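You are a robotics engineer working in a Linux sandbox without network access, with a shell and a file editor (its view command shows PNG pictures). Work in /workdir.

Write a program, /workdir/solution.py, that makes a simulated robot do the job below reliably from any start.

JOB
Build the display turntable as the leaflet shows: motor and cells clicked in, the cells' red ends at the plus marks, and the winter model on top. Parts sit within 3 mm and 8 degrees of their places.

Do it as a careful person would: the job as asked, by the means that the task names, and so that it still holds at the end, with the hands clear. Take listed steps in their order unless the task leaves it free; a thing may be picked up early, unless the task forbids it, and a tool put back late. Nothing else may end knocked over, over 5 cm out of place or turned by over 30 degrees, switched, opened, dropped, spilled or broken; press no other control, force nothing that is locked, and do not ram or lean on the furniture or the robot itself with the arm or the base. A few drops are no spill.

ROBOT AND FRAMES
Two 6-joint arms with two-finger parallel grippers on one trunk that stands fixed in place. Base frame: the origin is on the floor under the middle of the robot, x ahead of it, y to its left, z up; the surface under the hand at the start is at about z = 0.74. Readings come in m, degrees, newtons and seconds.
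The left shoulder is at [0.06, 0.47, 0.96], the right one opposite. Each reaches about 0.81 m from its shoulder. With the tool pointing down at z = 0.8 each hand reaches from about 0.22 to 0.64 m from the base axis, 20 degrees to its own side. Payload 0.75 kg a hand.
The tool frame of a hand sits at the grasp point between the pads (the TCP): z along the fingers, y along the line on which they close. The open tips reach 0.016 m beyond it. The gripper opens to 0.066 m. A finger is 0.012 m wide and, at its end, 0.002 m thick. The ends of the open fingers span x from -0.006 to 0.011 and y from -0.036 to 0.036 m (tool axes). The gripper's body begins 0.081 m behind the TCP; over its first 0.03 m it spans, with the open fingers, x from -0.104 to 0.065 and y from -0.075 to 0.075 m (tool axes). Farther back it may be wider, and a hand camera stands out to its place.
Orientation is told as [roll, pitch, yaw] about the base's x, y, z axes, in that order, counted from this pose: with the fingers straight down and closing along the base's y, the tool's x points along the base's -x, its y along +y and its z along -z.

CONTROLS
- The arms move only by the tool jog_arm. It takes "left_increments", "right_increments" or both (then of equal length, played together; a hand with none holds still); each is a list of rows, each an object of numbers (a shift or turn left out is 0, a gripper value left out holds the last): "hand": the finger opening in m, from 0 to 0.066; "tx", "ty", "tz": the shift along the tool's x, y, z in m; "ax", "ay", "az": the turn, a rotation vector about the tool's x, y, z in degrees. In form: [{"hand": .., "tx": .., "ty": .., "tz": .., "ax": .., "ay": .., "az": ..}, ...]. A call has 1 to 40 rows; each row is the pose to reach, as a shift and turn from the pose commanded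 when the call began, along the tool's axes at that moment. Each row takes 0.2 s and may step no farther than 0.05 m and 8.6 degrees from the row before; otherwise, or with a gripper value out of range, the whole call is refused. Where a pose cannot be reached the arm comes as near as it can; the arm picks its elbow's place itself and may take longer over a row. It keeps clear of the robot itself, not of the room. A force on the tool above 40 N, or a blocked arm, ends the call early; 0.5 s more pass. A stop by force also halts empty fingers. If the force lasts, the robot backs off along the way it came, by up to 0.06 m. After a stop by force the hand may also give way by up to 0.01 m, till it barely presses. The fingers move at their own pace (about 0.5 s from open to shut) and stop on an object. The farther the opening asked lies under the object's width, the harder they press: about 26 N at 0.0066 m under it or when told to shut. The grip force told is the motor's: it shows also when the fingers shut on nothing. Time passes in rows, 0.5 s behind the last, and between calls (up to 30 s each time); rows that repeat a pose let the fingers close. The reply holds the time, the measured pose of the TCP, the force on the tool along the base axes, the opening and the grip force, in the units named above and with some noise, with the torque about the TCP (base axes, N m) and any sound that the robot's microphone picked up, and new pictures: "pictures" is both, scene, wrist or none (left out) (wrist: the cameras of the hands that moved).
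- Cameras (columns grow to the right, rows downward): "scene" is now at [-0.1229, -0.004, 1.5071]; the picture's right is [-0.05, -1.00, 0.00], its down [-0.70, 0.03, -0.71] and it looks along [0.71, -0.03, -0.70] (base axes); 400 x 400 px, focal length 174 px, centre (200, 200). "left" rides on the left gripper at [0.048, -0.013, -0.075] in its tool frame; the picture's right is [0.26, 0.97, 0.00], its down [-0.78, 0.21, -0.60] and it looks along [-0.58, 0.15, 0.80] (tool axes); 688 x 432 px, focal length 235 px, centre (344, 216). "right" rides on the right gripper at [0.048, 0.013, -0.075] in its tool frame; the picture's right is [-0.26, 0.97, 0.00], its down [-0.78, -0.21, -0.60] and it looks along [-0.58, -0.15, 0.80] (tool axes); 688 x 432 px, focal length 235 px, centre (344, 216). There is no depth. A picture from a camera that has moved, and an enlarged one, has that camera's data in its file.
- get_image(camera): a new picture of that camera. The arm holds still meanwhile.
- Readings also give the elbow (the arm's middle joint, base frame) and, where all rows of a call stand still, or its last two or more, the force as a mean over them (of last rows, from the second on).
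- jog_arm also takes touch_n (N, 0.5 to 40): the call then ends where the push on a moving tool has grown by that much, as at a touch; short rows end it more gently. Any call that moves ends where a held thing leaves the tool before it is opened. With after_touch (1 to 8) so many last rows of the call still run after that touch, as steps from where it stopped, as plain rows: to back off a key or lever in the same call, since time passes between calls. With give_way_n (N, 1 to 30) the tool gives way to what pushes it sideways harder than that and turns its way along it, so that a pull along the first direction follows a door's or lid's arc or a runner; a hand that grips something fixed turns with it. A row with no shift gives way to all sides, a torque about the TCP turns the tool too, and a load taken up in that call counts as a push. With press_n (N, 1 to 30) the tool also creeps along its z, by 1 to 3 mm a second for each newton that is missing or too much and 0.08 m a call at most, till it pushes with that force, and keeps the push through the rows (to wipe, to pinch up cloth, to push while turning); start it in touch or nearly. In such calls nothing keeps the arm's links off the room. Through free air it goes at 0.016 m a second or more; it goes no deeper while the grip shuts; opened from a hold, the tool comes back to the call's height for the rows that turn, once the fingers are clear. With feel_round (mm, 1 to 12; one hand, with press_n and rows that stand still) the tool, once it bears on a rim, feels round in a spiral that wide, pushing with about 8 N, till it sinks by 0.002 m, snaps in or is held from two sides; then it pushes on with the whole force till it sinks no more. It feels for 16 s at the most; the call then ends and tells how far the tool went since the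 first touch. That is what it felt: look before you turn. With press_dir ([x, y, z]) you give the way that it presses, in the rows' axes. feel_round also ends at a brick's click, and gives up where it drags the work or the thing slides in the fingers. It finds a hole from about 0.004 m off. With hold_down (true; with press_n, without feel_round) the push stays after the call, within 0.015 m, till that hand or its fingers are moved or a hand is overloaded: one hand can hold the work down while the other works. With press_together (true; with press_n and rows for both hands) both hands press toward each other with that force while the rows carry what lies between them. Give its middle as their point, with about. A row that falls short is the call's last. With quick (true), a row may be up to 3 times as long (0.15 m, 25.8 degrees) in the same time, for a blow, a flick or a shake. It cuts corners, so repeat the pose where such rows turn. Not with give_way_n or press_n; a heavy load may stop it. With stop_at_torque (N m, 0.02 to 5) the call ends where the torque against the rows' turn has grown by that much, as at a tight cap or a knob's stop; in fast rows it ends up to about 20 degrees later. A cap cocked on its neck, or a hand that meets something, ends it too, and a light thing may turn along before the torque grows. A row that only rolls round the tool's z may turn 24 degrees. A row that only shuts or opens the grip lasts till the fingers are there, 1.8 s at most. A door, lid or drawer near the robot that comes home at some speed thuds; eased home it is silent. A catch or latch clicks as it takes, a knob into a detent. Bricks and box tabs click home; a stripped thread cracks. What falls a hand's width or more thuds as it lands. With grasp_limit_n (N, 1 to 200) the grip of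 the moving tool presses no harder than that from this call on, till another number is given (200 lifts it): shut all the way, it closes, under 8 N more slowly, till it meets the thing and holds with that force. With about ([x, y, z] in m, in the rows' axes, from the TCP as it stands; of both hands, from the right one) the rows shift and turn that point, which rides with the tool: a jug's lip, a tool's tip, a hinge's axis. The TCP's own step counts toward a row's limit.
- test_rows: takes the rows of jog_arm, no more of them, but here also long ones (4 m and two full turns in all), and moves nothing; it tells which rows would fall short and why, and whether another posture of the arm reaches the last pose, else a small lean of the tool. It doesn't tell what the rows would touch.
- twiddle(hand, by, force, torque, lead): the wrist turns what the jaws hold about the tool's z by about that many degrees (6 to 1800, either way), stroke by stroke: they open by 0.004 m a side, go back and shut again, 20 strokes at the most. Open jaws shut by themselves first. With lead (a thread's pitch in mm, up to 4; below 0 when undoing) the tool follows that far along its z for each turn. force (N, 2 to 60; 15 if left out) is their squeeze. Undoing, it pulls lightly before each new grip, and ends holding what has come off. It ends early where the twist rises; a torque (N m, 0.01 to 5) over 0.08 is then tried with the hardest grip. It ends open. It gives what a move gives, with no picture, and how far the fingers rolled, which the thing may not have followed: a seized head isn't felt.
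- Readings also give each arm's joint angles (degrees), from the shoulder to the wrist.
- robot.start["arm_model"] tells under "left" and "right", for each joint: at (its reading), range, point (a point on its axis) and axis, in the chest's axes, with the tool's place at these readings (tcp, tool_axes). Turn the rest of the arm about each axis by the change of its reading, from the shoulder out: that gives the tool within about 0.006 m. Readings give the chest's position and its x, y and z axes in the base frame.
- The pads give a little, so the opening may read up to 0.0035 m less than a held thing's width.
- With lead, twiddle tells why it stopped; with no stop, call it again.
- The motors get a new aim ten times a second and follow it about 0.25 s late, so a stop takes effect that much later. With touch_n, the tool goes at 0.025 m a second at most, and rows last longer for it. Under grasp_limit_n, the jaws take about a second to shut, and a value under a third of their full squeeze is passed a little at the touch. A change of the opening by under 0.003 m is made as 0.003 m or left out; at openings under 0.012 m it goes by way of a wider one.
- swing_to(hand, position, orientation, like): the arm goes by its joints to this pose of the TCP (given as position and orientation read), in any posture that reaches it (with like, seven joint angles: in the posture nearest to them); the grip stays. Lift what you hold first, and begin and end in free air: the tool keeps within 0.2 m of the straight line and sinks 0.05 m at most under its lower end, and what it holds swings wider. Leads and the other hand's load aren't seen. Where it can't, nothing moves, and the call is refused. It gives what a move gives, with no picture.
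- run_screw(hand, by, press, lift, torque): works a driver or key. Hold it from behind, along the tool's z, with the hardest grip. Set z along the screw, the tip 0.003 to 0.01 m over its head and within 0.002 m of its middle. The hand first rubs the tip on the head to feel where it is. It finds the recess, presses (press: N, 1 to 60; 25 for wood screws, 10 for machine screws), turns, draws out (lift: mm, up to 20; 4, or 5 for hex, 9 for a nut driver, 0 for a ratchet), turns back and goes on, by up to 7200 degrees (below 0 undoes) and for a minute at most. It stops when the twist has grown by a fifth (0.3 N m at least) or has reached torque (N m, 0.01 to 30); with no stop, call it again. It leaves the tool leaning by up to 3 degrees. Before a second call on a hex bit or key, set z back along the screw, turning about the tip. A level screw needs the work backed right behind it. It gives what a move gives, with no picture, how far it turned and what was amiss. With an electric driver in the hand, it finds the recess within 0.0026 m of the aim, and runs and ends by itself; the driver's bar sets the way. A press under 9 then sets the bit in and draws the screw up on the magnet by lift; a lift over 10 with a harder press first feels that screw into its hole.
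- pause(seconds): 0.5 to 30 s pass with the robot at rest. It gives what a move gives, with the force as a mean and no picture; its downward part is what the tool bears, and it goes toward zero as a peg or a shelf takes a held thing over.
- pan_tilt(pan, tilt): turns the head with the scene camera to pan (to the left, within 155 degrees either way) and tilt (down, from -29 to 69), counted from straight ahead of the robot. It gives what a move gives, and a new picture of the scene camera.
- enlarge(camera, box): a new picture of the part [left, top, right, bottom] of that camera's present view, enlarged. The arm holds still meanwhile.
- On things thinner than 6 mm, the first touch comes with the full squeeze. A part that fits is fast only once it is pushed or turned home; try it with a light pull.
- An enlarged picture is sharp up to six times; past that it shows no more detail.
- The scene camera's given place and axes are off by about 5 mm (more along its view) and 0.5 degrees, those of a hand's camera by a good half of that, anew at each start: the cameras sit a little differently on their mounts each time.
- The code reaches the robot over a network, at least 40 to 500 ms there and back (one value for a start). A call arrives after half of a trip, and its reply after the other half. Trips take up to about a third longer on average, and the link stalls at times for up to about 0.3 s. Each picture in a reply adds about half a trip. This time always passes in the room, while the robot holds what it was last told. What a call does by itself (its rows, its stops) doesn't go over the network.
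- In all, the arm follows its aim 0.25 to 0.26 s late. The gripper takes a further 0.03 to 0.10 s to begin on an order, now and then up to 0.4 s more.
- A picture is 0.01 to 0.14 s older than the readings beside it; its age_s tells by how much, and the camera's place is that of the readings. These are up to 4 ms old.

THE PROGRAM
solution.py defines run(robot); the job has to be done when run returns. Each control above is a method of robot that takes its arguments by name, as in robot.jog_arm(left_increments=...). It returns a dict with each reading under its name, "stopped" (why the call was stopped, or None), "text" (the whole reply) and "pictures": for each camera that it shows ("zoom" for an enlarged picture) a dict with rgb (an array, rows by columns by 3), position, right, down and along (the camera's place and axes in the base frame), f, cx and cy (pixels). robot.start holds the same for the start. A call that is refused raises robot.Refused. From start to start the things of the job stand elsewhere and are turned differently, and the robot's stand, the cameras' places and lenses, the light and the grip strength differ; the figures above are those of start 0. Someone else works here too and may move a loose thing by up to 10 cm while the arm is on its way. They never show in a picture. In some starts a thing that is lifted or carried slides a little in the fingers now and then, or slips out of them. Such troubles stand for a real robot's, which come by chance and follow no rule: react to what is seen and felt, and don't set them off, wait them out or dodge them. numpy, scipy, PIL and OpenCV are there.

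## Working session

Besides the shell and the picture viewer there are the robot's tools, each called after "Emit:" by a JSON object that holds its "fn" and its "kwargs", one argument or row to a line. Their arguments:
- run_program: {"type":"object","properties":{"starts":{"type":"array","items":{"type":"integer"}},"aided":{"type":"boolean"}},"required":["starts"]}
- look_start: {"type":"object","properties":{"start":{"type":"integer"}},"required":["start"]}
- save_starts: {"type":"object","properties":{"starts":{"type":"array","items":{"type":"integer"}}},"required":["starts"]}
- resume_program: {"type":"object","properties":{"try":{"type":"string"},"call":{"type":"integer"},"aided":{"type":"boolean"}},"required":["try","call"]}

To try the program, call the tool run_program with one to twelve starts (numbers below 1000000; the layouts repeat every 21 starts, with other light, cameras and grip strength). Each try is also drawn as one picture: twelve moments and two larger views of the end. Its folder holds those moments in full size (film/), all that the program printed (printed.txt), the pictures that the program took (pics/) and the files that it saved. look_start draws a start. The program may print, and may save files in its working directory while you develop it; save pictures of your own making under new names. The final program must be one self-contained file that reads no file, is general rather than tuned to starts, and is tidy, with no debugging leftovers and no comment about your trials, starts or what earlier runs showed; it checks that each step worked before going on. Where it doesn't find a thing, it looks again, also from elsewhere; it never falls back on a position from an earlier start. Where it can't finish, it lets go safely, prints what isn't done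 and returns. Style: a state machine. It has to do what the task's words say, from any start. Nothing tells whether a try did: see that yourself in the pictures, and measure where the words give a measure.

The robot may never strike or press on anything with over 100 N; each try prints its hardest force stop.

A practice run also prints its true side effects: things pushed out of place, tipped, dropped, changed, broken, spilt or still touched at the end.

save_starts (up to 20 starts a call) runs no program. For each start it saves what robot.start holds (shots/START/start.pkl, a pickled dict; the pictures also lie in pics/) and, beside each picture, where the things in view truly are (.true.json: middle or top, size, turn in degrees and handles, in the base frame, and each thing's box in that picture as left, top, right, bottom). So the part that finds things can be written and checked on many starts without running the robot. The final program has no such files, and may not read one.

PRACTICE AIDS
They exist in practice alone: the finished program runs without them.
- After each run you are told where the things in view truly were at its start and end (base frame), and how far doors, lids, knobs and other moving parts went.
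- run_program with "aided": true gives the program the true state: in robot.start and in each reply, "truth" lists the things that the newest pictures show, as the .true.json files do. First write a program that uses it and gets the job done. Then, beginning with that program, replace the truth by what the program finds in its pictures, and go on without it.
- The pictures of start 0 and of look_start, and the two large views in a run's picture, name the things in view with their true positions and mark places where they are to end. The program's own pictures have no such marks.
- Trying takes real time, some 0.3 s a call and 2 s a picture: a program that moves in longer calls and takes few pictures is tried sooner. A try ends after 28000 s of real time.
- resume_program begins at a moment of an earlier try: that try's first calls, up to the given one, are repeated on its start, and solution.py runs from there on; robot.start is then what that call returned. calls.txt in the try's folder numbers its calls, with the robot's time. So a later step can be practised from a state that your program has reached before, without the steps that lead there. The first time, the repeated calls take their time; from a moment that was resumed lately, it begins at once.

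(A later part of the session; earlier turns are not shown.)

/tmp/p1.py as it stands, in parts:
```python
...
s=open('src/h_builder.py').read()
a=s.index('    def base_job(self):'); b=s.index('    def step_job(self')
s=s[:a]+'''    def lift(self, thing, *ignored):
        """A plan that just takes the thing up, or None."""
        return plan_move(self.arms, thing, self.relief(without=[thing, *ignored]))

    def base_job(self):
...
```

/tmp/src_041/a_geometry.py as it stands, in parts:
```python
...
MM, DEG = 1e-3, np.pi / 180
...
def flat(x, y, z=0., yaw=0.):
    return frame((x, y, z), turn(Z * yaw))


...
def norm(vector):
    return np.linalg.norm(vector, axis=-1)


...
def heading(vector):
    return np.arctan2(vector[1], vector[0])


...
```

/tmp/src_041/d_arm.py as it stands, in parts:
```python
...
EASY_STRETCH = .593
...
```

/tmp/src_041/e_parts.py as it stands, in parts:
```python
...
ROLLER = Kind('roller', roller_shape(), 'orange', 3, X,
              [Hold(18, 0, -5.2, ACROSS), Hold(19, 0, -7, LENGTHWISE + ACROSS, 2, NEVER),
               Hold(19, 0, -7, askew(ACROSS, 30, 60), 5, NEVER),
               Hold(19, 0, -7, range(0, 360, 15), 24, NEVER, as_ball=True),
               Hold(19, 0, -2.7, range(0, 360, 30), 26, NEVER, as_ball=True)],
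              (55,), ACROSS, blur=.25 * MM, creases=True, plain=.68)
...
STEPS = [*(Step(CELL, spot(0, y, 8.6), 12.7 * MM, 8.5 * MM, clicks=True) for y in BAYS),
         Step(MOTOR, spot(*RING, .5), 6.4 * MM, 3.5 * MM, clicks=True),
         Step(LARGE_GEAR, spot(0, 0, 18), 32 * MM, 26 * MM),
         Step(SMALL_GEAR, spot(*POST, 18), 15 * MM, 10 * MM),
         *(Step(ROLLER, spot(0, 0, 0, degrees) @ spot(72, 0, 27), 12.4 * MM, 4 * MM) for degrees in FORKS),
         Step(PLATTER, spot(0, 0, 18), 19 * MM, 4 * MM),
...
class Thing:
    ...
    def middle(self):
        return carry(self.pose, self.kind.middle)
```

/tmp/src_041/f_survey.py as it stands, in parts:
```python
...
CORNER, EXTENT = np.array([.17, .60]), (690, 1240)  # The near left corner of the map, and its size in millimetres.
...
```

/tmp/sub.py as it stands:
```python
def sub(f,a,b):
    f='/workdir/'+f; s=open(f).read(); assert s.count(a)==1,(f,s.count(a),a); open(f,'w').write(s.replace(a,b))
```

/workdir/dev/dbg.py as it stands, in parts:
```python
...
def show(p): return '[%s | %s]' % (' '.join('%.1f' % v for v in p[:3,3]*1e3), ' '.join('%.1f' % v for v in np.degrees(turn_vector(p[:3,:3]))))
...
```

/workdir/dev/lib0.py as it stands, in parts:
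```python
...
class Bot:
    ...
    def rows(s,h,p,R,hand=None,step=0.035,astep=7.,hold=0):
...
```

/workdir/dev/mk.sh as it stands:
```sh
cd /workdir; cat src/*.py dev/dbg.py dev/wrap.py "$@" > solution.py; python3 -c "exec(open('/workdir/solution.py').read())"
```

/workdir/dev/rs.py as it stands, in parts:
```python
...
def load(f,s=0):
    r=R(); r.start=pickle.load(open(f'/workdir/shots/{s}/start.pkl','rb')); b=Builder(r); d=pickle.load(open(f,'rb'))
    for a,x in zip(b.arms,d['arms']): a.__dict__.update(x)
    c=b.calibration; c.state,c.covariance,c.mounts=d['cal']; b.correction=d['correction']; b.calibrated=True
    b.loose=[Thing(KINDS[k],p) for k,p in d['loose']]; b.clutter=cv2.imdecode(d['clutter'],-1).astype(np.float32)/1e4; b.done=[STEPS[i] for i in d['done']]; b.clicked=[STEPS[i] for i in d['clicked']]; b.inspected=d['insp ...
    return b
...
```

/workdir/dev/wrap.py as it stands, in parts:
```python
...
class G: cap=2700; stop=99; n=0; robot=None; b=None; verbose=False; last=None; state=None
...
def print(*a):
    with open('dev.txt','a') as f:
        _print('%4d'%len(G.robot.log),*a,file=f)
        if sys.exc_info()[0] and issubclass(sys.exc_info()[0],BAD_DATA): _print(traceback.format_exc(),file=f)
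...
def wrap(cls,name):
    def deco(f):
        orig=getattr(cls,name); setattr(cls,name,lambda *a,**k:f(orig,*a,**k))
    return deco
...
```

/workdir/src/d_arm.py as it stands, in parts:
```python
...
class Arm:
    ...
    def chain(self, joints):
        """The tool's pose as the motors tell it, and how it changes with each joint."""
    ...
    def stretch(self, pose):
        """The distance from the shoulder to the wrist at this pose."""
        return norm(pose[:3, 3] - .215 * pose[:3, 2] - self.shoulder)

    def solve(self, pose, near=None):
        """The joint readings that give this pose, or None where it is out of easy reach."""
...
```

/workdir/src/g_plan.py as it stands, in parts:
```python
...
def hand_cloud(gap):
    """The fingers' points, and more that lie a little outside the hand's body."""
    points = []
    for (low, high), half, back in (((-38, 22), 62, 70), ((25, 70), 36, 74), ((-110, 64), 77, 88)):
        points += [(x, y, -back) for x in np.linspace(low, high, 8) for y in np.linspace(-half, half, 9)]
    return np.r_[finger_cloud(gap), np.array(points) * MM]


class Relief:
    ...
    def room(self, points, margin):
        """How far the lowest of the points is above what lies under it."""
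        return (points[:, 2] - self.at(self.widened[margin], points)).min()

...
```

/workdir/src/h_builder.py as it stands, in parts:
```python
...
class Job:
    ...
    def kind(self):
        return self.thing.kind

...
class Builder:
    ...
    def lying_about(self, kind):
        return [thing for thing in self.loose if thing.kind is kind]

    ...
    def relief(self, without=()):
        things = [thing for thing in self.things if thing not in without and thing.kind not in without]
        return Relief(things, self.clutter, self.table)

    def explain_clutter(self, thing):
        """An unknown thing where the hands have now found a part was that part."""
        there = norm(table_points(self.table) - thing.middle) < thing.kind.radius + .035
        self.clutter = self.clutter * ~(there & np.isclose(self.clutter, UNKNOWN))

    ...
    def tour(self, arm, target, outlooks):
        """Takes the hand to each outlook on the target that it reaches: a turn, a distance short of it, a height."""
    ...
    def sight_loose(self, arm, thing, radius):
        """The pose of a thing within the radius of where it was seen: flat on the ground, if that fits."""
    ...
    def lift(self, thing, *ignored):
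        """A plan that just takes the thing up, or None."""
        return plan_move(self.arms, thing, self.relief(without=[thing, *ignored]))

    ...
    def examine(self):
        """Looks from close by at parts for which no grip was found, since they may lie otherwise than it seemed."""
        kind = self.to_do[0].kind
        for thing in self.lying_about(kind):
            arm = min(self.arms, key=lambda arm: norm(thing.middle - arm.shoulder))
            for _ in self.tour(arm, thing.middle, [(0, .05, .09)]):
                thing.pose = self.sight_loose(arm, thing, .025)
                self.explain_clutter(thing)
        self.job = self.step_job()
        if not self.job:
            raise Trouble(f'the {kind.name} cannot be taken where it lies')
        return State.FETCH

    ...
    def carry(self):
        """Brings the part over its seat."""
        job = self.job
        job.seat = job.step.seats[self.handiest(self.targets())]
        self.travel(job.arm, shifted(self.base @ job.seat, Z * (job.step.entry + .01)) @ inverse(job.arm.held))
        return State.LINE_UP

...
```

```bash
cd /workdir; cat > /tmp/h640.py <<'EOF'
G.cap=900; G.stop=4
@wrap(Builder,'run')
def _(o,s):
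    s.done=list(STEPS[:3]); s.clicked=list(STEPS[:3]); o(s)
EOF
sh dev/mk.sh /tmp/h640.py; sed -n 168,238p runs/041_start638/dev.txt | cut -c1-190; sed -n 218,223p runs/041_start640/calls.txt | cut -c1-150
```

```text
 481 CHECK t=684/740
 483     base left 0.89 613 mm[0.83 -0.56 -0.31] deg[0.3 0.4 0.3] 
 484     sits roller True 0.83 mm[0.46 0.19 0.16] deg[-0.0 0.0 -0.7]
 484 EXAMINE t=686/760
 486     loose roller 0.41 0.46 0.49 0.44 0.47 0.43 0.45 0.37 0.41 0.27 0.28 0.36 mm[17.13 9.52 29.79] deg[0.0 0.0 -52.5] z 46.8 tilt 0
 486 FETCH t=697/774 roller left seat cost 1.9 pitch 0 [308.8 96.4 789.0 | -0.0 -0.0 -111.6]
 488     loose roller 0.38 0.42 0.36 0.27 0.26 0.28 0.36 0.38 0.60 0.21 0.00 0.65 mm[16.77 -14.45 -29.59] deg[-4.0 1.4 5.3] z 17.2 tilt 4
 488 FETCH t=703/789 roller left spot [0.33 0.18 0.74] cost 11.1 pitch 0 [325.5 82.0 759.4 | -3.9 -2.9 -106.2]
 490     loose roller 0.53 0.42 0.60 0.43 0.43 0.65 0.45 0.00 0.66 0.32 0.00 0.00 mm[-1.10 -0.71 -1.01] deg[-4.3 1.3 -1.7] z 16.2 tilt 9
 495     loose roller 0.55 0.43 0.53 0.50 0.66 0.69 0.41 0.31 0.39 0.23 0.11 0.12 mm[-2.98 -0.63 -3.37] deg[0.0 -0.0 -3.2] z 12.8 tilt 9
 497     loose roller 0.45 0.42 0.76 0.66 0.55 0.75 mm[2.22 0.84 2.89] deg[4.9 -1.9 -1.0] z 15.7 tilt 3
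 499     loose roller 0.33 0.31 0.28 0.46 0.31 0.32 0.47 0.71 0.72 0.27 0.00 0.00 mm[-0.82 0.09 -1.87] deg[3.2 -1.3 -0.5] z 13.9 tilt 0
 504     sink mm[-0.20 -0.65 7.54] deg[-1.2 0.4 0.2] F [-3.3  4.1  1. ] | 4
 506     sink mm[-0.14 -0.98 7.22] deg[-1.3 0.5 0.0] F [-1.6  2.7  9.5] | 2
 506 grasp: the fingers do not get down round the roller
 506 RECOVER t=741/832
 510 SURVEY t=745/841
 520     platter 1.00 model 0.87 roller 0.51
 520 FETCH t=756/877 roller left spot [0.28 0.17 0.74] cost 26.4 pitch 0 [292.4 66.2 759.4 | 73.8 14.4 -141.7]
 522     loose roller 0.42 0.38 0.48 0.23 0.00 0.00 0.38 0.64 0.74 0.29 0.20 0.44 mm[33.49 13.78 -0.16] deg[-46.0 34.6 56.8] z 17.0 tilt 0
 522 EXAMINE t=772/908
 524     loose roller 0.51 0.56 0.55 0.49 0.64 0.52 0.31 0.26 0.27 0.50 0.58 0.58 mm[-1.80 2.93 3.39] deg[-0.0 0.0 -4.4] z 20.4 tilt 0
 524 FETCH t=786/926 roller left spot [0.32 0.18 0.74] cost 8.9 pitch 0 [324.1 82.9 762.6 | -0.0 -0.0 -100.5]
 526     loose roller 0.16 0.20 0.23 0.29 0.42 0.45 0.14 0.15 0.24 0.24 0.26 0.36 mm[0.00 0.00 0.00] deg[0.0 0.0 0.0] z 20.4 tilt 0
 526 fetch: the roller is not where it was seen
 526 RECOVER t=795/943
 530 SURVEY t=805/948
 539     platter 1.00 model 0.87 roller 0.56
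 539 EXAMINE t=809/974
 541     loose roller 0.41 0.45 0.58 0.38 0.52 0.55 0.42 0.47 0.50 0.36 0.40 0.29 mm[31.38 -5.58 1.19] deg[-6.9 -1.3 -38.1] z 18.2 tilt 7
 541 FETCH t=827/995 roller left spot [0.32 0.18 0.74] cost 12.7 pitch 8 [324.6 81.3 760.4 | -6.0 -5.1 -98.6]
 543     loose roller 0.38 0.47 0.47 0.27 0.61 0.41 0.43 0.00 0.62 0.27 0.00 0.00 mm[0.94 0.13 -0.11] deg[-0.0 0.0 -8.2] z 18.1 tilt 7
 547     loose roller 0.30 0.33 0.43 0.23 0.30 0.44 0.24 0.34 0.30 0.31 0.28 0.24 mm[0.00 0.00 0.00] deg[0.0 0.0 0.0] z 18.1 tilt 7
 547 grasp: the roller is not where it was seen
 547 RECOVER t=851/1029
 551 SURVEY t=861/1034
 560     platter 1.00 model 0.87 roller 0.55
 560 EXAMINE t=864/1077
 562     loose roller 0.44 0.55 0.58 0.46 0.55 0.57 0.45 0.47 0.50 0.25 0.27 0.23 mm[31.02 -4.66 2.82] deg[-0.0 -0.0 -33.8] z 19.8 tilt 0
 562 FETCH t=885/1099 roller left spot [0.32 0.18 0.74] cost 10.7 pitch -8 [324.3 82.5 762.0 | -0.0 -0.0 -95.8]
 564     loose roller 0.44 0.53 0.49 0.38 0.51 0.54 0.43 0.49 0.45 0.32 0.00 0.00 mm[-1.75 -0.31 5.02] deg[0.0 -0.0 -10.9] z 24.8 tilt 0
 566     loose roller 0.03 0.05 0.08 0.14 0.13 0.15 0.21 0.00 0.14 0.20 0.25 0.31 mm[0.00 0.00 0.00] deg[0.0 0.0 0.0] z 24.8 tilt 0
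 566 grasp: the roller is not where it was seen
 566 RECOVER t=899/1127
 570 SURVEY t=909/1133
 579     platter 1.00 model 0.86 roller 0.55
 579 EXAMINE t=913/1156
 581     loose roller 0.47 0.44 0.55 0.38 0.57 0.53 0.17 0.51 0.43 0.40 0.39 0.42 mm[32.29 -4.65 2.36] deg[-0.0 -0.0 -36.2] z 19.4 tilt 0
 581 FETCH t=932/1172 roller left spot [0.32 0.18 0.74] cost 11.0 pitch 0 [324.7 82.2 761.5 | -0.0 -0.0 -98.3]
 583     loose roller 0.41 0.43 0.47 0.48 0.42 0.42 0.42 0.44 0.77 0.30 0.00 0.00 mm[0.91 -1.58 -2.69] deg[-7.5 1.7 -9.1] z 16.7 tilt 8
 585     loose roller 0.46 0.45 0.41 0.45 0.52 0.79 mm[-2.01 -0.83 -2.28] deg[-5.8 1.9 -2.1] z 14.4 tilt 14
 587     loose roller 0.54 0.54 0.37 0.61 0.69 0.67 mm[-2.12 -1.18 -3.44] deg[-0.0 0.0 -0.2] z 11.0 tilt 14
 589     loose roller 0.39 0.37 0.35 0.67 0.57 0.72 0.43 0.40 0.42 0.19 0.17 0.00 mm[-0.32 -0.01 0.00] deg[-0.0 0.0 -0.9] z 11.0 tilt 14
 596     sink mm[0.14 0.49 8.71] deg[-0.3 0.7 -0.2] F [-4.2  6.3 10.9] | 6
 600     sink mm[0.15 0.06 8.46] deg[-0.6 0.8 -0.2] F [-4.5  8.7 18.6] | 4
 600 grasp: the fingers do not get down round the roller
 600 RECOVER t=965/1215
 604 SURVEY t=970/1224
 613     platter 1.00 model 0.86
 613 SEARCH t=978/1240
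 615     base right 0.91 601 mm[2.34 -6.05 -0.04] deg[0.0 0.1 0.3] 
 616     sits roller False 0.11 mm[-2.10 1.74 0.01] deg[-0.0 -0.0 1.2]
 618     base right 0.93 644 mm[-0.32 -1.56 0.41] deg[0.4 0.0 0.5] 
 619     sits roller False 0.16 mm[0.14 -0.17 -0.01] deg[-0.0 -0.0 0.5]
 621     base right 0.93 616 mm[0.07 -1.04 0.18] deg[0.5 -0.1 0.3] 
 622     sits roller False 0.92 mm[0.73 -0.35 0.01] deg[-0.0 -0.0 0.2]
 624     base right 0.92 646 mm[-0.07 -0.49 0.33] deg[0.4 -0.1 0.2] 
 625     sits roller False 0.13 mm[0.48 0.13 -0.00] deg[0.0 -0.0 2.7]
 631 FETCH t=1033/1285 roller left spot [0.26 0.21 0.74] cost 16.1 pitch -48 [184.3 224.3 751.5 | -64.5 25.5 123.9]
 633 fetch: the left arm did not arrive: out of reach
 633 RECOVER t=1048/1293
218 360.8 s jog_arm
219 361.7 s jog_arm
220 363.5 s jog_arm
221 364.6 s jog_arm
222 369.2 s jog_arm
223 373.7 s jog_arm
```

Emit:
{"fn": "resume_program", "kwargs": {
  "try": "041_start640",
  "call": 220,
  "aided": true
}}

```text
start 640: the program ran to its end; ended at 554 s after 107 calls; force stops 0; side effects: none; picture: runs/043_start640/film.png
truly, at the start (base frame, m): turntable base middle [0.567, -0.014, 0.768], turned -88.0 degrees; small gear middle [0.522, 0.137, 0.746], turned 101.0 degrees; large gear middle [0.286, -0.008, 0.746], turned 134.0 degrees; orange roller middle [0.58, 0.186, 0.749], turned 85.0 degrees; orange roller middle [0.387, 0.168, 0.749], turned -142.0 degrees; turntable platter middle [0.573, -0.261, 0.758], turned 1.0 degrees; mounted winter model middle [0.402, -0.394, 0.766], turned 146.0 degrees; small motor middle [0.315, 0.095, 0.752], turned -140.0 degrees; green cell middle [0.533, 0.353, 0.747], turned -64.0 degrees; green cell middle [0.32, 0.185, 0.747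], turned -103.0 degrees; cell rest middle [0.496, 0.285, 0.745], turned -90.0 degrees
truly, at the end (base frame, m): turntable base middle [0.345, 0.038, 0.768], turned -163.0 degrees; small gear middle [0.522, 0.137, 0.746], turned 101.0 degrees; large gear middle [0.346, 0.037, 0.772], turned 16.0 degrees; orange roller middle [0.58, 0.186, 0.749], turned 85.0 degrees; orange roller middle [0.387, 0.168, 0.749], turned -142.0 degrees; turntable platter middle [0.573, -0.261, 0.758], turned 1.0 degrees; mounted winter model middle [0.402, -0.394, 0.766], turned 146.0 degrees; small motor middle [0.41, 0.021, 0.76], turned -93.0 degrees; green cell middle [0.329, 0.094, 0.757], turned -163.0 degrees; green cell middle [0.337, 0.065, 0.757], turned -163.0 degrees; model tool chest middle [0.221, 0.69, 0.748], turned -80.0 degrees; turret shell middle [0.306, 0.708, 0.752], turned -84.0 degrees; cell rest middle [0.496, 0.285, 0.745], turned -90.0 degrees
```

```bash
cd /workdir; tail -32 runs/043_start640/dev.txt | cut -c1-170; cat > /tmp/h638.py <<'EOF'
G.cap=1100; G.stop=8
@wrap(Builder,'run')
def _(o,s):
    s.done=list(STEPS[:7]); s.clicked=list(STEPS[:3]); o(s)
EOF
sh dev/mk.sh /tmp/h638.py
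```

```text
  28     base right 0.91 670 mm[0.31 -0.17 -0.08] deg[-0.0 -0.0 0.0] 
  30     base right 0.92 447 mm[-0.01 -0.10 0.20] deg[0.2 -0.0 0.1] 
  33     base left 0.87 579 mm[-15.08 6.10 -0.71] deg[-1.8 4.4 1.8] 
  35     base left 0.96 636 mm[-0.80 -1.28 0.62] deg[-0.6 0.5 0.1] 
  37     base left 0.93 693 mm[0.01 0.88 -0.30] deg[0.1 -0.1 0.1] 
  39     base left 0.94 653 mm[-0.62 -0.23 0.16] deg[-0.0 0.0 0.1] 
  41     base left 0.96 459 mm[1.37 0.38 0.34] deg[-0.1 -0.0 -0.1] 
  41     [ 2.32  0.21 -0.22 -5.1  -0.38  2.96  0.98  0.12  0.04 -2.27 -0.14  0.17] table 740.6 [-4.96 -5.96  0.56]
  41 SEARCH t=442/65
  44     base right 0.94 665 mm[-0.35 0.10 -0.01] deg[-0.0 0.0 0.1] 
  45     sits large gear False 0.04 mm[0.06 0.58 -0.00] deg[-0.0 0.0 0.7]
  47     base right 0.93 642 mm[-0.26 -0.45 -0.09] deg[0.1 -0.0 0.1] 
  48     sits large gear False 0.02 mm[0.57 0.87 -0.00] deg[0.0 -0.0 -0.0]
  50     base right 0.94 607 mm[-0.16 0.54 0.08] deg[0.1 0.0 -0.0] 
  51     sits large gear False 0.15 mm[1.20 2.80 -0.01] deg[0.0 0.0 1.5]
  53     base right 0.92 654 mm[0.09 -0.00 0.10] deg[0.0 -0.2 -0.0] 
  54     sits large gear False 0.11 mm[-2.15 3.21 0.02] deg[-0.0 0.0 0.1]
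  58 FETCH t=486/98 large gear right seat cost 3.0 pitch -16 [206.5 -66.0 740.6 | 0.0 -0.0 0.0]
  62     loose large gear 0.89 0.93 0.95 mm[1.63 -0.99 0.99] deg[-0.0 -0.0 -0.0] z 1.0 tilt 0
  65     loose large gear 0.88 0.94 0.95 mm[0.40 0.18 -0.12] deg[-0.0 -0.0 0.0] z 0.9 tilt 0
  68     sink mm[-0.24 -0.28 6.37] deg[0.0 -0.1 -0.1] F [-0.5 -1.8  1.1] | 2
  70     sink mm[0.23 -0.04 -0.59] deg[0.1 -0.3 0.0] F [-0.6 -1.1  1.4] | 2
  72 CARRY t=511/115
  76     held large gear 0.85 0.85 mm[0.75 0.14 -0.67] deg[-0.1 -0.4 0.0] gap 16.7
  77     base right 0.96 575 mm[-0.15 0.44 -0.11] deg[0.0 0.2 0.0] 
  83 SEAT t=526/132 large gear 0 [0. 0. 0.] [60. 43. 70.  3. 50. -2.]
 100     sink mm[0.49 -0.05 1.10] deg[0.5 -0.0 0.1] F [-5.1 -7.8  9.3] | -0.2,0.2,32.3/0 0.6,-0.1,28.4/0 0.4,-0.1,25.9/1 0.5,-0.2,24.3/3 0.3,-1.0,21.2/0 0.4,-0.4,18.9/2 0
 103 CHECK t=547/157
 105     base right 0.94 724 mm[0.04 0.37 -0.02] deg[0.0 0.1 -0.0] 
 106     sits large gear True 0.80 mm[-0.02 -0.08 0.48] deg[0.1 -0.0 -0.4]
 106 END by cap
 107 END done 4 real 163
```

Emit:
{"fn": "resume_program", "kwargs": {
  "try": "041_start638",
  "call": 484,
  "aided": true
}}

```text
start 638: the program ran to its end; ended at 1465 s after 312 calls; force stops 0; side effects: none; picture: runs/044_start638/film.png
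truly, at the start (base frame, m): turntable base middle [0.545, -0.035, 0.768], turned -174.0 degrees; small gear middle [0.463, 0.206, 0.746], turned -141.0 degrees; large gear middle [0.63, 0.136, 0.746], turned 149.0 degrees; orange roller middle [0.733, 0.31, 0.749], turned -149.0 degrees; orange roller middle [0.529, 0.1, 0.749], turned 165.0 degrees; orange roller middle [0.657, 0.412, 0.749], turned 57.0 degrees; turntable platter middle [0.528, -0.269, 0.758], turned -16.0 degrees; mounted winter model middle [0.593, -0.45, 0.766], turned 76.0 degrees; small motor middle [0.472, 0.109, 0.752], turned 1.0 degrees; green cell middle [0.396, 0.232, 0.747], turned -31.0 degrees; cell rest middle [0.546, 0.285, 0.745], turned -90.0 degrees
truly, at the end (base frame, m): turntable base middle [0.333, 0.018, 0.768], turned 164.0 degrees; small gear middle [0.355, -0.024, 0.772], turned -170.0 degrees; large gear middle [0.332, 0.017, 0.772], turned 178.0 degrees; orange roller middle [0.402, 0.034, 0.775], turned 14.0 degrees; orange roller middle [0.191, 0.216, 0.749], turned -23.0 degrees; orange roller middle [0.312, -0.053, 0.775], turned -106.0 degrees; turntable platter middle [0.528, -0.269, 0.758], turned -16.0 degrees; mounted winter model middle [0.593, -0.45, 0.766], turned 76.0 degrees; small motor middle [0.378, -0.031, 0.76], turned -15.0 degrees; green cell middle [0.34, 0.046, 0.757], turned 164.0 degrees; green cell middle [0.349, 0.075, 0.757], turned 164.0 degrees; model fuel can middle [0.271, 0.62, 0.751], turned -105.0 degrees; model fuel can middle [0.341, 0.62, 0.751], turned -75.0 degrees; model tool chest middle [0.271, 0.69, 0.748], turned -80.0 degrees; turret shell middle [0.356, 0.708, 0.752], turned -84.0 degrees; model aerial middle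 [0.516, 0.63, 0.776], turned -90.0 degrees
```

```bash
cd /workdir; grep -v "base right\|base left\|sits roller" runs/044_start638/dev.txt | cut -c1-190
```

```text
   3 SURVEY t=686/1
  13     platter 1.00 model 0.85 roller 0.57
  13 CALIBRATE t=692/12
  40     [ 1.17  0.37  0.22 -3.44  1.69  0.73  0.28 -0.19  0.22 -0.11  1.23  0.55] table 739.9 [-8.27  6.05 -0.09]
  40 EXAMINE t=767/66
  42     loose roller 0.53 0.70 0.00 mm[0.00 0.00 0.00] deg[0.0 0.0 0.0] z 17.0 tilt 0
  42 examine: the roller is not where it was seen
  42 RECOVER t=774/71
  42 SURVEY t=774/71
  51     platter 1.00 model 0.84 roller 0.54
  51 EXAMINE t=778/87
  53     loose roller 0.58 0.00 0.00 0.44 0.00 0.00 0.45 0.00 0.51 0.36 0.33 0.29 mm[0.00 0.00 0.00] deg[0.0 0.0 0.0] z 17.0 tilt 0
  53 examine: the roller is not where it was seen
  53 RECOVER t=794/98
  53 SURVEY t=794/98
  62     platter 1.00 model 0.84
  62 SEARCH t=801/110
  80 EXAMINE t=855/152
  80 examine: the roller cannot be taken where it lies
  80 RECOVER t=855/157
  80 SURVEY t=855/157
  89     platter 1.00 model 0.85
  89 SEARCH t=872/174
 107 EXAMINE t=927/218
 107 examine: the roller cannot be taken where it lies
 107 RECOVER t=927/223
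 107 SURVEY t=927/223
 116     platter 1.00 model 0.85
 116 SEARCH t=944/241
 134 EXAMINE t=999/283
 134 examine: the roller cannot be taken where it lies
 134 RECOVER t=999/288
 134 SURVEY t=999/288
 143     platter 1.00 model 0.85
 143 SEARCH t=1016/306
 161 EXAMINE t=1071/349
 161 examine: the roller cannot be taken where it lies
 161 RECOVER t=1071/354
 161 SURVEY t=1071/354
 170     platter 1.00 model 0.85
 170 SEARCH t=1088/372
 188 EXAMINE t=1142/415
 188 examine: the roller cannot be taken where it lies
 188 RECOVER t=1142/420
 188 SURVEY t=1142/420
 197     platter 1.00 model 0.84
 197 SEARCH t=1159/436
 215 EXAMINE t=1213/480
 215 examine: the roller cannot be taken where it lies
 215 RECOVER t=1213/485
 215 SURVEY t=1213/485
 224     platter 1.00 model 0.85
 224 SEARCH t=1229/502
 242 EXAMINE t=1283/543
 242 examine: the roller cannot be taken where it lies
 242 RECOVER t=1283/548
 242 SURVEY t=1283/548
 251     platter 1.00 model 0.85
 251 SEARCH t=1300/563
 269 EXAMINE t=1354/604
 269 examine: the roller cannot be taken where it lies
 269 RECOVER t=1354/609
 269 SURVEY t=1354/609
 278     platter 1.00 model 0.85 roller 0.57
 278 FETCH t=1371/626 roller left spot [0.27 0.16 0.74] cost 2.9 pitch 0 [285.5 59.6 757.1 | 0.0 -0.0 45.8]
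 280     loose roller 0.11 0.10 0.07 0.13 0.18 0.19 0.11 0.08 0.14 0.32 0.31 0.44 mm[0.00 0.00 0.00] deg[0.0 0.0 0.0] z 17.0 tilt 0
 280 fetch: the roller is not where it was seen
 280 RECOVER t=1382/635
 284 SURVEY t=1390/640
 293     platter 1.00 model 0.85
 293 SEARCH t=1394/650
 311 EXAMINE t=1448/692
 311 examine: the roller cannot be taken where it lies
 311 RECOVER t=1448/697
 311 GIVE_UP t=1448/697
 311 Not done: roller, platter, model
 312 END done 7 real 706
```

```bash
cd /workdir; ls runs/044_start638/*.pkl | grep state; cat > /tmp/t1.py <<'EOF'
exec(open('/workdir/dev/rs.py').read())
b=load('/workdir/runs/044_start638/state80.pkl')
t=b.lying_about(ROLLER)[0]; print(show(t.pose), t.middle)
rel=b.relief(without=[t])
c=np.round((t.middle[:2]-CORNER)*(1,-1)/MM).astype(int)
print((rel.tops[c[1]-60:c[1]+61:6,0:90:4]*1e3).round().astype(int))
import collections
cnt=collections.Counter(); rows=[]
for arm in b.arms:
  for g in t.kind.grips:
    pose = flat(*t.middle, heading(t.pose[:3, 0])) if g.hold.as_ball else t.pose
    for tw in g.twins:
        p=pose@tw@g.pose
        if arm.stretch(p)>EASY_STRETCH: cnt[arm.side,'far']+=1; continue
        cd=arm.clears_deck; arm.clears_deck=lambda j:True
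        j=arm.solve(p); del arm.clears_deck
        if j is None: cnt[arm.side,'joint']+=1; continue
        d=(carry(arm.chain(j)[0], arm.outline)[:, ::2] - DECK).max(1).min()
        r=rel.room(carry(p,hand_cloud(g.hold.opening)),1)
        rows.append((d*1e3,r*1e3,g.pitch,g.cost,*np.degrees(j)))
print(cnt); rows=np.array(rows); print(rows[np.argsort(-rows[:,0])][:15].round(1))
EOF
python3 /tmp/t1.py
```

```text
runs/044_start638/state107.pkl
runs/044_start638/state116.pkl
runs/044_start638/state134.pkl
runs/044_start638/state143.pkl
runs/044_start638/state161.pkl
runs/044_start638/state170.pkl
runs/044_start638/state188.pkl
runs/044_start638/state197.pkl
runs/044_start638/state215.pkl
runs/044_start638/state224.pkl
runs/044_start638/state242.pkl
runs/044_start638/state251.pkl
runs/044_start638/state269.pkl
runs/044_start638/state278.pkl
runs/044_start638/state293.pkl
runs/044_start638/state311.pkl
runs/044_start638/state40.pkl
runs/044_start638/state51.pkl
runs/044_start638/state62.pkl
runs/044_start638/state80.pkl
runs/044_start638/state89.pkl
[182.3 218.8 748.9 | 0.0 0.0 -88.3] [0.18 0.22 0.75]
[[90 90  0  0  0  0  0  0 30 30 30 30  0  0  0  0  0  0  0  0  0  0  0]
 [90 90  0  0  0  0  0  0  0 30 30 30  0  0  0  0  0  0  0  0  0  0  0]
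 [90 90  0  0  0  0  0  0  0 30 30 30  0  0  0  0  0  0  0  0  0  0  0]
 [90 90  0  0  0  0  0  0  0 30 30 30  0  0  0  0  0  0  0  0  0  0  0]
 [90 90  0  0  0  0  0  0  0  0 30 30  0  0  0  0  0  0  0  0  0  0  0]
 [90 90  0  0  0  0  0  0  0  0  0  0  0  0  0  0  0  0  0  0  0  0  0]
 [90 90  0  0  0  0  0  0  0  0  0  0  0  0  0  0  0  0  0  0  0  0  0]
 [90 90  0  0  0  0  0  0  0  0  0  0  0  0  0  0  0  0  0  0  0  0  0]
 [90 90  0  0  0  0  0  0  0  0  0  0  0  0  0  0  0  0  0  0  0  0  0]
 [90 90  0  0  0  0  0  0  0  0  0  0  0  0  0  0  0  0  0  0  0  0  0]
 [90 90  0  0  0  0  0  0  0  0  0  0  0  0  0  0  0  0  0  0  0  0  0]
 [90 90  0  0  0  0  0  0  0  0  0  0  0  0  0  0  0  0  0  0  0  0  0]
 [90 90  0  0  0  0  0  0  0  0  0  0  0  0  0  0  0  0  0  0  0  0  0]
 [90 90  0  0  0  0  0  0  0  0  0  0  0  0  0  0  0  0  0  0  0  0  0]
 [90 90  0  0  0  0  0  0  0  0  0  0  0  0  0  0  0  0  0  0  0  0  0]
 [90 90  0  0  0  0  0  0  0  0  0  0  0  0  0  0  0  0  0  0  0  0  0]
 [90 90  0  0  0  0  0  0  0  0 30 30  0  0  0  0  0  0  0  0  0  0  0]
 [90 90  0  0  0  0  0  0  0 30 30 30  0  0  0  0  0  0  0  0  0  0  0]
 [90 90  0  0  0  0  0  0  0 30 30 30  0  0  0  0  0  0  0  0  0  0  0]
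 [90 90  0  0  0  0  0  0  0 30 30 30  0  0  0  0  0  0  0  0  0  0  0]
 [90 90  0  0  0  0  0  0  0  0 30  0  0  0  0  0  0  0  0  0  0  0  0]]
Counter({('right', 'far'): 1656, ('left', 'joint'): 357, ('right', 'joint'): 21})
[[   7.1  -78.3   44.    32.7   38.9   41.5  110.6   36.3   72.2   17.9]
 [   7.1  -78.3   44.    10.7   38.9   41.5  110.6   36.3   72.2   17.9]
 [   6.8  -80.7   40.    31.8   39.9   38.9  112.8   35.6   68.4   18.9]
 [   6.8  -80.7   40.     9.8   39.9   38.9  112.8   35.6   68.4   18.9]
 [   6.7  -78.3  -44.    32.7   39.4   40.2  111.7   37.2   72.2 -162. ]
 [   6.7  -78.3  -44.    10.7   39.4   40.2  111.7   37.2   72.2 -162. ]
 [   6.4  -80.7  -40.    31.8   40.4   37.7  114.    36.5   68.4 -161. ]
 [   6.4  -80.7  -40.     9.8   40.4   37.7  114.    36.5   68.4 -161. ]
 [   6.4  -79.7   44.    32.7   43.5   31.6  119.4   33.    57.1   23.1]
 [   6.4  -79.7   44.    10.7   43.5   31.6  119.4   33.    57.1   23.1]
 [   6.1  -81.5   32.    30.    42.2   34.   117.3   34.    60.8   21.4]
 [   6.1  -81.5   32.     8.    42.2   34.   117.3   34.    60.8   21.4]
 [   6.   -81.6   40.    31.8   45.    29.4  121.5   31.8   53.2   25.1]
 [   6.   -81.6   40.     9.8   45.    29.4  121.5   31.8   53.2   25.1]
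 [   5.9  -79.7  -44.    32.7   44.2   30.5  120.5   34.    57.  -156.8]]
```

```bash
cd /workdir; cat > /tmp/e2.py <<'EOF'
exec(open('/tmp/sub.py').read())
sub('src/h_builder.py', """            for _ in self.tour(arm, thing.middle, [(0, .05, .09)]):
                thing.pose = self.sight_loose(arm, thing, .025)
                self.explain_clutter(thing)
""", """            for _ in self.tour(arm, thing.middle, ((0, .05, .09), (160, -.07, .12), (90, -.07, .14))):
                thing.pose = self.sight_loose(arm, thing, .025)
                self.explain_clutter(thing)
                break
""")
EOF
python3 /tmp/e2.py; cat > /tmp/t2.py <<'EOF'
exec(open('/workdir/dev/rs.py').read())
b=load('/workdir/runs/044_start638/state80.pkl')
t=b.lying_about(ROLLER)[0]
b.travel=lambda arm,pose,gap=None: print('go',arm.side,show(pose))
for p in ([.182,.219],[.19,0],[.19,-.2],[.19,.4],[.2,.1]):
  m=np.r_[p,.749]; arm=min(b.arms,key=lambda a:norm(m-a.shoulder)); print(p)
  for _ in b.tour(arm,m,((0, .05, .09), (160, -.07, .12), (90, -.07, .14))): pass
for x in (.186,.19,.195,.2,.21):
  for y in (.216,0.,-.2):
    out=[]
    for yaw in range(0,180,30):
        t.pose=flat(x,y,.749,yaw*DEG); b.explain_clutter(t)
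        p=b.lift(t); out.append('%5.1f'%p.cost if p else '   - ')
    print(x,y,*out)
EOF
python3 /tmp/t2.py
```

```text
[0.182, 0.219]
go left [212.6 156.1 869.0 | 133.7 -120.5 0.0]
go left [212.6 156.1 889.0 | 40.4 -175.4 0.0]
[0.19, 0]
go left [208.7 -67.5 869.0 | 122.2 -132.2 0.0]
go left [208.7 -67.5 889.0 | 24.2 -178.4 0.0]
[0.19, -0.2]
go right [220.4 -136.9 869.0 | 166.7 67.8 0.0]
go right [220.4 -136.9 889.0 | 175.5 -40.1 0.0]
[0.19, 0.4]
go left [251.7 366.9 869.0 | 164.3 -73.6 0.0]
go left [251.7 366.9 889.0 | 92.4 -154.5 0.0]
[0.2, 0.1]
go left [224.8 34.5 869.0 | 128.1 -126.4 0.0]
go left [224.8 34.5 889.0 | 32.4 -177.1 0.0]
0.186 0.216    -     -     -     -     -     - 
0.186 0.0    -     -     -     -     -     - 
0.186 -0.2    -     -     -     -     -     - 
0.19 0.216   4.0  11.9  11.8   6.0  10.3  13.4
0.19 0.0   9.2  12.3  14.0  11.9  17.4  10.8
0.19 -0.2   4.0  11.6  10.3   5.9  10.2  11.8
0.195 0.216   4.0   9.5   9.2   5.9   9.5   9.5
0.195 0.0   4.3   9.3   9.2   6.2   9.1   9.3
0.195 -0.2   4.0   9.4   9.4   5.9   9.1   9.4
0.2 0.216   4.0   9.0   8.8   5.9   9.0   9.0
0.2 0.0   4.3   9.1   9.2   6.2   9.1   9.0
0.2 -0.2   4.0   9.0   8.9   5.8   8.8   9.0
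0.21 0.216   3.3   4.8   5.6   5.3   6.7   3.7
0.21 0.0   2.8   7.8   7.8   4.8   7.8   7.7
0.21 -0.2   3.1   3.6   6.6   5.1   5.5   4.7
```

```bash
cd /workdir; grep -v "base right\|base left\|sits roller" runs/041_start633/dev.txt | awk '$1>=470' | cut -c1-190 | head -60; python3 - <<'EOF'
import pickle,numpy as np
L=pickle.load(open('/workdir/runs/041_start633/log.pkl','rb'))
for i in range(len(L)-1,0,-1):
    if 'truth' in L[i][2] and L[i][2]['truth']:
        t=L[i][2]['truth']
        if sum('roller' in str(x) for x in t)>=3: print(i,[ {k:v for k,v in x.items() if k!='box'} for x in t if 'roller' in str(x) or 'base' in str(x.get('name'))]); break
EOF
```

```text
 470 SET_DOWN t=777/779
 478     sink mm[-0.73 0.58 -1.82] deg[-0.5 0.1 0.4] F [ 0.   1.6 13.4] | 4
 481 FETCH t=795/796 roller left seat cost 1.9 pitch 0 [580.0 400.0 748.7 | 0.0 0.0 45.0]
 483     loose roller 0.81 0.80 0.80 mm[0.25 0.67 -2.82] deg[0.0 -0.0 0.1] z 6.2 tilt 0
 487     loose roller 0.78 0.80 0.81 0.80 0.79 0.81 mm[0.32 -0.01 0.61] deg[0.0 -0.0 0.0] z 6.8 tilt 0
 491     sink mm[-1.22 -0.62 5.99] deg[-0.1 0.6 -0.1] F [-4.6  0.7  2.9] | 3
 493     sink mm[-0.83 0.14 -1.94] deg[0.2 0.6 0.0] F [-2.5  0.7  2.5] | 2
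 498 CARRY t=821/814
 502     held roller 0.75 0.76 mm[0.51 0.02 -0.38] deg[0.0 0.2 0.1] gap 16.6
 504 SEAT t=832/827 roller 0 [0. 0. 0.] [65. 36. 86. -0. 59. 72.]
 509     sink mm[1.93 -1.89 13.48] deg[-0.4 -0.2 0.1] F [-1.3  0.1  3.3] | 0.9,-0.0,17.0/2 0.3,-0.9,14.5/1 -0.4,-0.4,11.9/0 0.6,-1.7,11.3/1
 509 seat: the left arm did not arrive: stopped in row 1 (left hand): the held thing left the tool; the commanded pose is now the measured one
 509 RECOVER t=838/833
 514 SURVEY t=845/841
 523     platter 1.00 model 0.93
 523 SEARCH t=849/863
 526 SEARCH t=864/871
 578 EXAMINE t=1044/1056
 580     loose roller 0.27 0.27 0.31 0.27 0.28 0.29 0.15 0.15 0.18 mm[0.00 0.00 0.00] deg[0.0 0.0 0.0] z 9.0 tilt 0
 580 examine: the roller is not where it was seen
 580 RECOVER t=1054/1065
 580 SURVEY t=1054/1065
 589     platter 1.00 model 0.94
 589 SEARCH t=1060/1087
 643 search: no roller is found
 643 RECOVER t=1259/1249
 643 SURVEY t=1259/1249
 652     platter 1.00 model 0.94
 652 SEARCH t=1266/1263
 701 EXAMINE t=1441/1405
 705     loose roller 0.23 0.27 0.28 0.41 0.36 0.36 0.19 0.19 0.21 mm[0.00 0.00 0.00] deg[0.0 0.0 0.0] z 9.0 tilt 0
 705 examine: the roller is not where it was seen
 705 RECOVER t=1465/1420
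 705 SURVEY t=1465/1420
 714     platter 1.00 model 0.94
 714 SEARCH t=1469/1433
 768 search: no roller is found
 768 RECOVER t=1668/1585
 768 SURVEY t=1668/1585
 777     platter 1.00 model 0.94
 777 SEARCH t=1675/1600
 831 EXAMINE t=1869/1741
 833     loose roller 0.18 0.27 0.38 0.18 0.21 0.16 0.21 0.23 0.33 0.19 0.19 0.19 mm[0.00 0.00 0.00] deg[0.0 0.0 0.0] z 9.2 tilt 55
 833 examine: the roller is not where it was seen
 833 RECOVER t=1882/1749
 833 SURVEY t=1882/1749
 842     platter 1.00 model 0.94
 842 SEARCH t=1888/1762
 896 EXAMINE t=2084/1909
 898     loose roller 0.12 0.15 0.10 0.20 0.23 0.19 0.20 0.34 0.36 0.21 0.23 0.22 mm[0.00 0.00 0.00] deg[0.0 0.0 0.0] z 9.2 tilt 55
 898 examine: the roller is not where it was seen
 898 RECOVER t=2096/1917
 898 SURVEY t=2096/1917
 907     platter 1.00 model 0.94
 907 SEARCH t=2101/1930
 956 EXAMINE t=2275/2056
 960     loose roller 0.24 0.26 0.31 0.39 0.39 0.36 0.37 0.33 0.37 mm[0.00 0.00 0.00] deg[0.0 0.0 0.0] z 9.0 tilt 0
 960 examine: the roller is not where it was seen
 960 RECOVER t=2299/2071
 960 SURVEY t=2299/2071
1269 [{'name': 'turntable base', 'centre': [0.324, 0.041, 0.768], 'size': [0.184, 0.186, 0.056], 'yaw': -25.0, 'tilt': 0, 'foot_top_z': [0.74, 0.796]}, {'name': 'orange roller', 'centre': [0.141, 0.307, 0.749], 'size': [0.019, 0.018, 0.018], 'yaw': 157.0, 'tilt': 125, 'foot_top_z': [0.734, 0.764]}, {'name': 'orange roller', 'centre': [0.253, 0.035, 0.775], 'size': [0.019, 0.018, 0.018], 'yaw': 5.0, 'tilt': 63, 'foot_top_z': [0.763, 0.787]}, {'name': 'roller rest', 'centre': [0.606, 0.285, 0.744], 'size': [0.13, 0.05, 0.009], 'yaw': -90.0, 'tilt': 0, 'foot_top_z': [0.74, 0.749]}]
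```

```bash
cd /workdir; grep -n "test drop\|left the tool\|not in the fingers" runs/041_start633/dev.txt | cut -c1-150; grep -v "base right\|base left\|sits roller" runs/041_start633/dev.txt | awk '$1>=380 && $1<470' | cut -c1-170; grep -h "left the tool\|not in the fingers\|not seen in the hand" runs/0[23]*/dev.txt runs/041*/dev.txt runs/03[67]*/printed.txt | cut -c1-110 | sed 's/^ *[0-9]* //' | sort | uniq -c
```

```text
30:  92 set_down: test drop
33:  96 set_down: the motor is not in the fingers
36:  98 set_down: the motor is not in the fingers
39: 101 set_down: the motor is not in the fingers
118: 310 carry: the left arm did not arrive: stopped in row 6 (left hand): the held thing left the tool; the commanded pose is now the measured one
142: 375 carry: test drop
173: 446 set_down: test drop
194: 509 seat: the left arm did not arrive: stopped in row 1 (left hand): the held thing left the tool; the commanded pose is now the measured one
 381 SURVEY t=627/604
 390     platter 1.00 model 0.93 roller 0.95 roller 0.95 roller 0.89 small gear 1.00
 390 FETCH t=632/620 small gear left seat cost 7.8 pitch 16 [325.7 87.9 748.1 | -0.0 0.0 -0.0]
 392     loose small gear 0.55 0.87 0.84 mm[-10.78 -3.05 18.09] deg[0.0 -0.0 0.0] z 26.1 tilt 0
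 394     sits small gear True 0.86 mm[0.19 -0.34 0.24] deg[0.0 -0.0 -0.4]
 394 CHECK t=646/629
 397     sits small gear True 0.87 mm[0.16 -0.43 0.28] deg[0.0 -0.0 0.1]
 397 FETCH t=649/635 roller left seat cost 8.8 pitch 8 [596.3 149.0 749.2 | 0.0 0.0 -134.8]
 400     loose roller 0.82 0.81 0.81 mm[-5.92 0.61 -2.70] deg[-0.0 0.0 -0.0] z 6.9 tilt 0
 402     loose roller 0.76 0.74 0.75 0.76 0.76 0.77 mm[0.12 0.32 0.90] deg[0.0 -0.0 0.1] z 7.8 tilt 0
 404     sink mm[-1.48 0.24 7.92] deg[0.1 1.5 0.0] F [11.4 -7.1 -2.4] | 1
 405     sink mm[-3.79 2.40 -2.11] deg[0.7 2.2 0.2] F [-6.   3.3  0.8] | 1
 410 CARRY t=672/652
 414     held roller 0.70 0.70 mm[1.22 0.06 -0.15] deg[0.0 0.1 -0.0] gap 16.6
 415 SEAT t=677/663 roller 0 [0. 0. 0.] [ 51.  48.  65.   1.  87. -63.]
 422     sink mm[0.88 0.58 0.17] deg[-0.3 1.2 0.8] F [-1.5  2.3 11.4] | 0.9,0.3,16.0/1 -0.3,0.4,11.3/1 1.2,0.5,8.1/1 1.5,0.6,4.9/2 0.6,0.7,0.3/3 0.9,0.6,0.2/10 0.9,0.6,0.
 425 CHECK t=694/684
 428 FETCH t=696/691 roller left spot [0.5  0.18 0.74] cost 11.5 pitch -40 [685.2 180.1 749.2 | -0.0 0.0 180.0]
 431     loose roller 0.74 0.73 0.71 mm[-6.80 0.54 -1.28] deg[-0.0 -0.0 -0.6] z 8.2 tilt 0
 435     loose roller 0.85 0.86 0.87 mm[-1.19 0.18 -0.49] deg[0.0 0.0 0.1] z 7.7 tilt 0
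 438     sink mm[-2.29 0.93 0.55] deg[0.0 0.8 0.0] F [-4.8  2.7  1.7] | 2
 438     sink mm[-2.29 0.93 0.55] deg[0.0 0.8 0.0] F [-4.8  2.7  1.7] | 0
 441 SET_DOWN t=724/711
 446 DROP roller at [559.56 181.37 776.96]
 446 set_down: test drop
 446 RECOVER t=739/726
 451 SURVEY t=746/731
 460     platter 1.00 model 0.93 roller 0.87
 460 FETCH t=750/757 roller left spot [0.58 0.4  0.74] cost 16.9 pitch -32 [752.9 326.8 748.7 | -0.0 0.0 116.7]
 462     loose roller 0.72 0.71 0.72 mm[-9.50 -1.26 -1.26] deg[0.0 0.0 7.4] z 7.8 tilt 0
 464     loose roller 0.73 0.75 0.75 mm[-0.47 -0.65 0.01] deg[-0.0 -0.0 -0.1] z 7.8 tilt 0
 467     sink mm[-1.23 -0.16 6.24] deg[-0.2 0.0 -0.0] F [-2.3  0.9  1.6] | 2
 468     sink mm[-0.77 0.71 0.59] deg[-0.1 -0.3 -0.2] F [-4.1  0.2  1.4] | 1
      1 carry: the left arm did not arrive: stopped in row 5 (left hand): the held thing left the tool; the comma
      1 carry: the left arm did not arrive: stopped in row 6 (left hand): the held thing left the tool; the comma
      1 carry: the right arm did not arrive: stopped in row 5 (right hand): the held thing left the tool; the com
      1 carry: the right arm did not arrive: stopped in row 7 (right hand): the held thing left the tool; the com
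      1 carry: the right arm did not arrive: stopped in row 8 (right hand): the held thing left the tool; the com
      1 drag: the left arm did not arrive: stopped in row 17 (left hand): the held thing left the tool; the comma
      1 drag: the left arm did not arrive: stopped in row 23 (left hand): the held thing left the tool; the comma
     17 grasp: the large gear is not in the fingers
      1 grasp: the left arm did not arrive: stopped in row 2 (left hand): the held thing left the tool; the comma
      2 grasp: the model is not in the fingers
      1 grasp: the motor is not in the fingers
      9 grasp: the roller is not in the fingers
      2 grasp: the small gear is not in the fingers
      1 line_up: the cell is not seen in the hand
      1 line_up: the model is not seen in the hand
      1 seat: the left arm did not arrive: stopped in row 1 (left hand): the held thing left the tool; the comman
      1 seat: the left arm did not arrive: stopped in row 1 (left hand): the held thing left the tool; the commanded p
      1 seat: the left arm did not arrive: stopped in row 4 (left hand): the held thing left the tool; the comman
      1 set_down: the left arm did not arrive: stopped in row 1 (left hand): the held thing left the tool; the command
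      6 set_down: the motor is not in the fingers
      1 set_down: the right arm did not arrive: stopped in row 3 (right hand): the held thing left the tool; the 
```

```bash
cd /workdir; python3 - <<'EOF'
import pickle,numpy as np
np.set_printoptions(precision=3,suppress=True,linewidth=160)
s=pickle.load(open('shots/0/start.pkl','rb'))
m=s['arm_model']['left']
for k in m: print(k,np.array(m[k]).tolist())
EOF
cat runs/037_start617/printed.txt | head -20
```

```text
at [41.28, 10.43, 0.0, 88.24, 0.04, 82.28, 41.12]
range [[-175.0, 175.0], [-104.0, 70.0], [0.0, 0.0], [2.0, 178.0], [-175.0, 175.0], [-105.0, 126.0], [-175.0, 175.0]]
point [[0.06, 0.47, -0.048], [0.06, 0.47, 0.0], [0.06, 0.47, 0.0], [0.1448, 0.3955, 0.2843], [0.2934, 0.2651, 0.2542], [0.3677, 0.1999, 0.2391], [0.3663, 0.201, 0.1344]]
axis [[0.0, 0.0, -1.0], [0.6598, 0.7515, 0.0], [0.0, 0.0, 0.0], [0.6598, 0.7515, 0.0], [-0.7429, 0.6523, 0.1506], [0.6597, 0.7515, -0.0006], [0.0128, -0.0104, 0.9999]]
slides [False, False, False, False, False, False, False]
tcp [0.3652, 0.2019, 0.0394]
tool_axes [[-0.9999, 0.002, 0.012], [0.0021, 0.9999, 0.0104], [-0.012, 0.0104, -0.9999]]
fetch: a place is out of the left arm's reach
choose: the roller cannot be taken where it lies
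choose: the roller cannot be taken where it lies
choose: the roller cannot be taken where it lies
choose: the roller cannot be taken where it lies
choose: the roller cannot be taken where it lies
choose: the roller cannot be taken where it lies
choose: the roller cannot be taken where it lies
choose: the roller cannot be taken where it lies
choose: the roller cannot be taken where it lies
choose: the roller cannot be taken where it lies
choose: the roller cannot be taken where it lies
choose: the roller cannot be taken where it lies
choose: the roller cannot be taken where it lies
choose: the roller cannot be taken where it lies
Not done: roller, platter, model
```

```bash
cd /workdir; sed -i 's/G.cap=1100/G.cap=700/' /tmp/h638.py; sh dev/mk.sh /tmp/h638.py
```

```text
(no output)
```

Emit:
{"fn": "resume_program", "kwargs": {
  "try": "041_start638",
  "call": 484,
  "aided": true
}}

```text
start 638: the program ran to its end; ended at 1421 s after 294 calls; force stops 0; side effects: none; picture: runs/045_start638/film.png
truly, at the start (base frame, m): turntable base middle [0.545, -0.035, 0.768], turned -174.0 degrees; small gear middle [0.463, 0.206, 0.746], turned -141.0 degrees; large gear middle [0.63, 0.136, 0.746], turned 149.0 degrees; orange roller middle [0.733, 0.31, 0.749], turned -149.0 degrees; orange roller middle [0.529, 0.1, 0.749], turned 165.0 degrees; orange roller middle [0.657, 0.412, 0.749], turned 57.0 degrees; turntable platter middle [0.528, -0.269, 0.758], turned -16.0 degrees; mounted winter model middle [0.593, -0.45, 0.766], turned 76.0 degrees; small motor middle [0.472, 0.109, 0.752], turned 1.0 degrees; green cell middle [0.396, 0.232, 0.747], turned -31.0 degrees; cell rest middle [0.546, 0.285, 0.745], turned -90.0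 degrees
truly, at the end (base frame, m): turntable base middle [0.333, 0.018, 0.768], turned 164.0 degrees; small gear middle [0.355, -0.024, 0.772], turned -170.0 degrees; large gear middle [0.332, 0.017, 0.772], turned 178.0 degrees; orange roller middle [0.402, 0.034, 0.775], turned 14.0 degrees; orange roller middle [0.191, 0.216, 0.749], turned -23.0 degrees; orange roller middle [0.312, -0.053, 0.775], turned -106.0 degrees; turntable platter middle [0.528, -0.269, 0.758], turned -16.0 degrees; mounted winter model middle [0.593, -0.45, 0.766], turned 76.0 degrees; small motor middle [0.378, -0.031, 0.76], turned -15.0 degrees; green cell middle [0.34, 0.046, 0.757], turned 164.0 degrees; green cell middle [0.349, 0.075, 0.757], turned 164.0 degrees; model fuel can middle [0.271, 0.62, 0.751], turned -105.0 degrees; model fuel can middle [0.341, 0.62, 0.751], turned -75.0 degrees; model tool chest middle [0.271, 0.69, 0.748], turned -80.0 degrees; turret shell middle [0.356, 0.708, 0.752], turned -84.0 degrees; model aerial middle [0.516, 0.63, 0.776], turned -90.0 degrees
```

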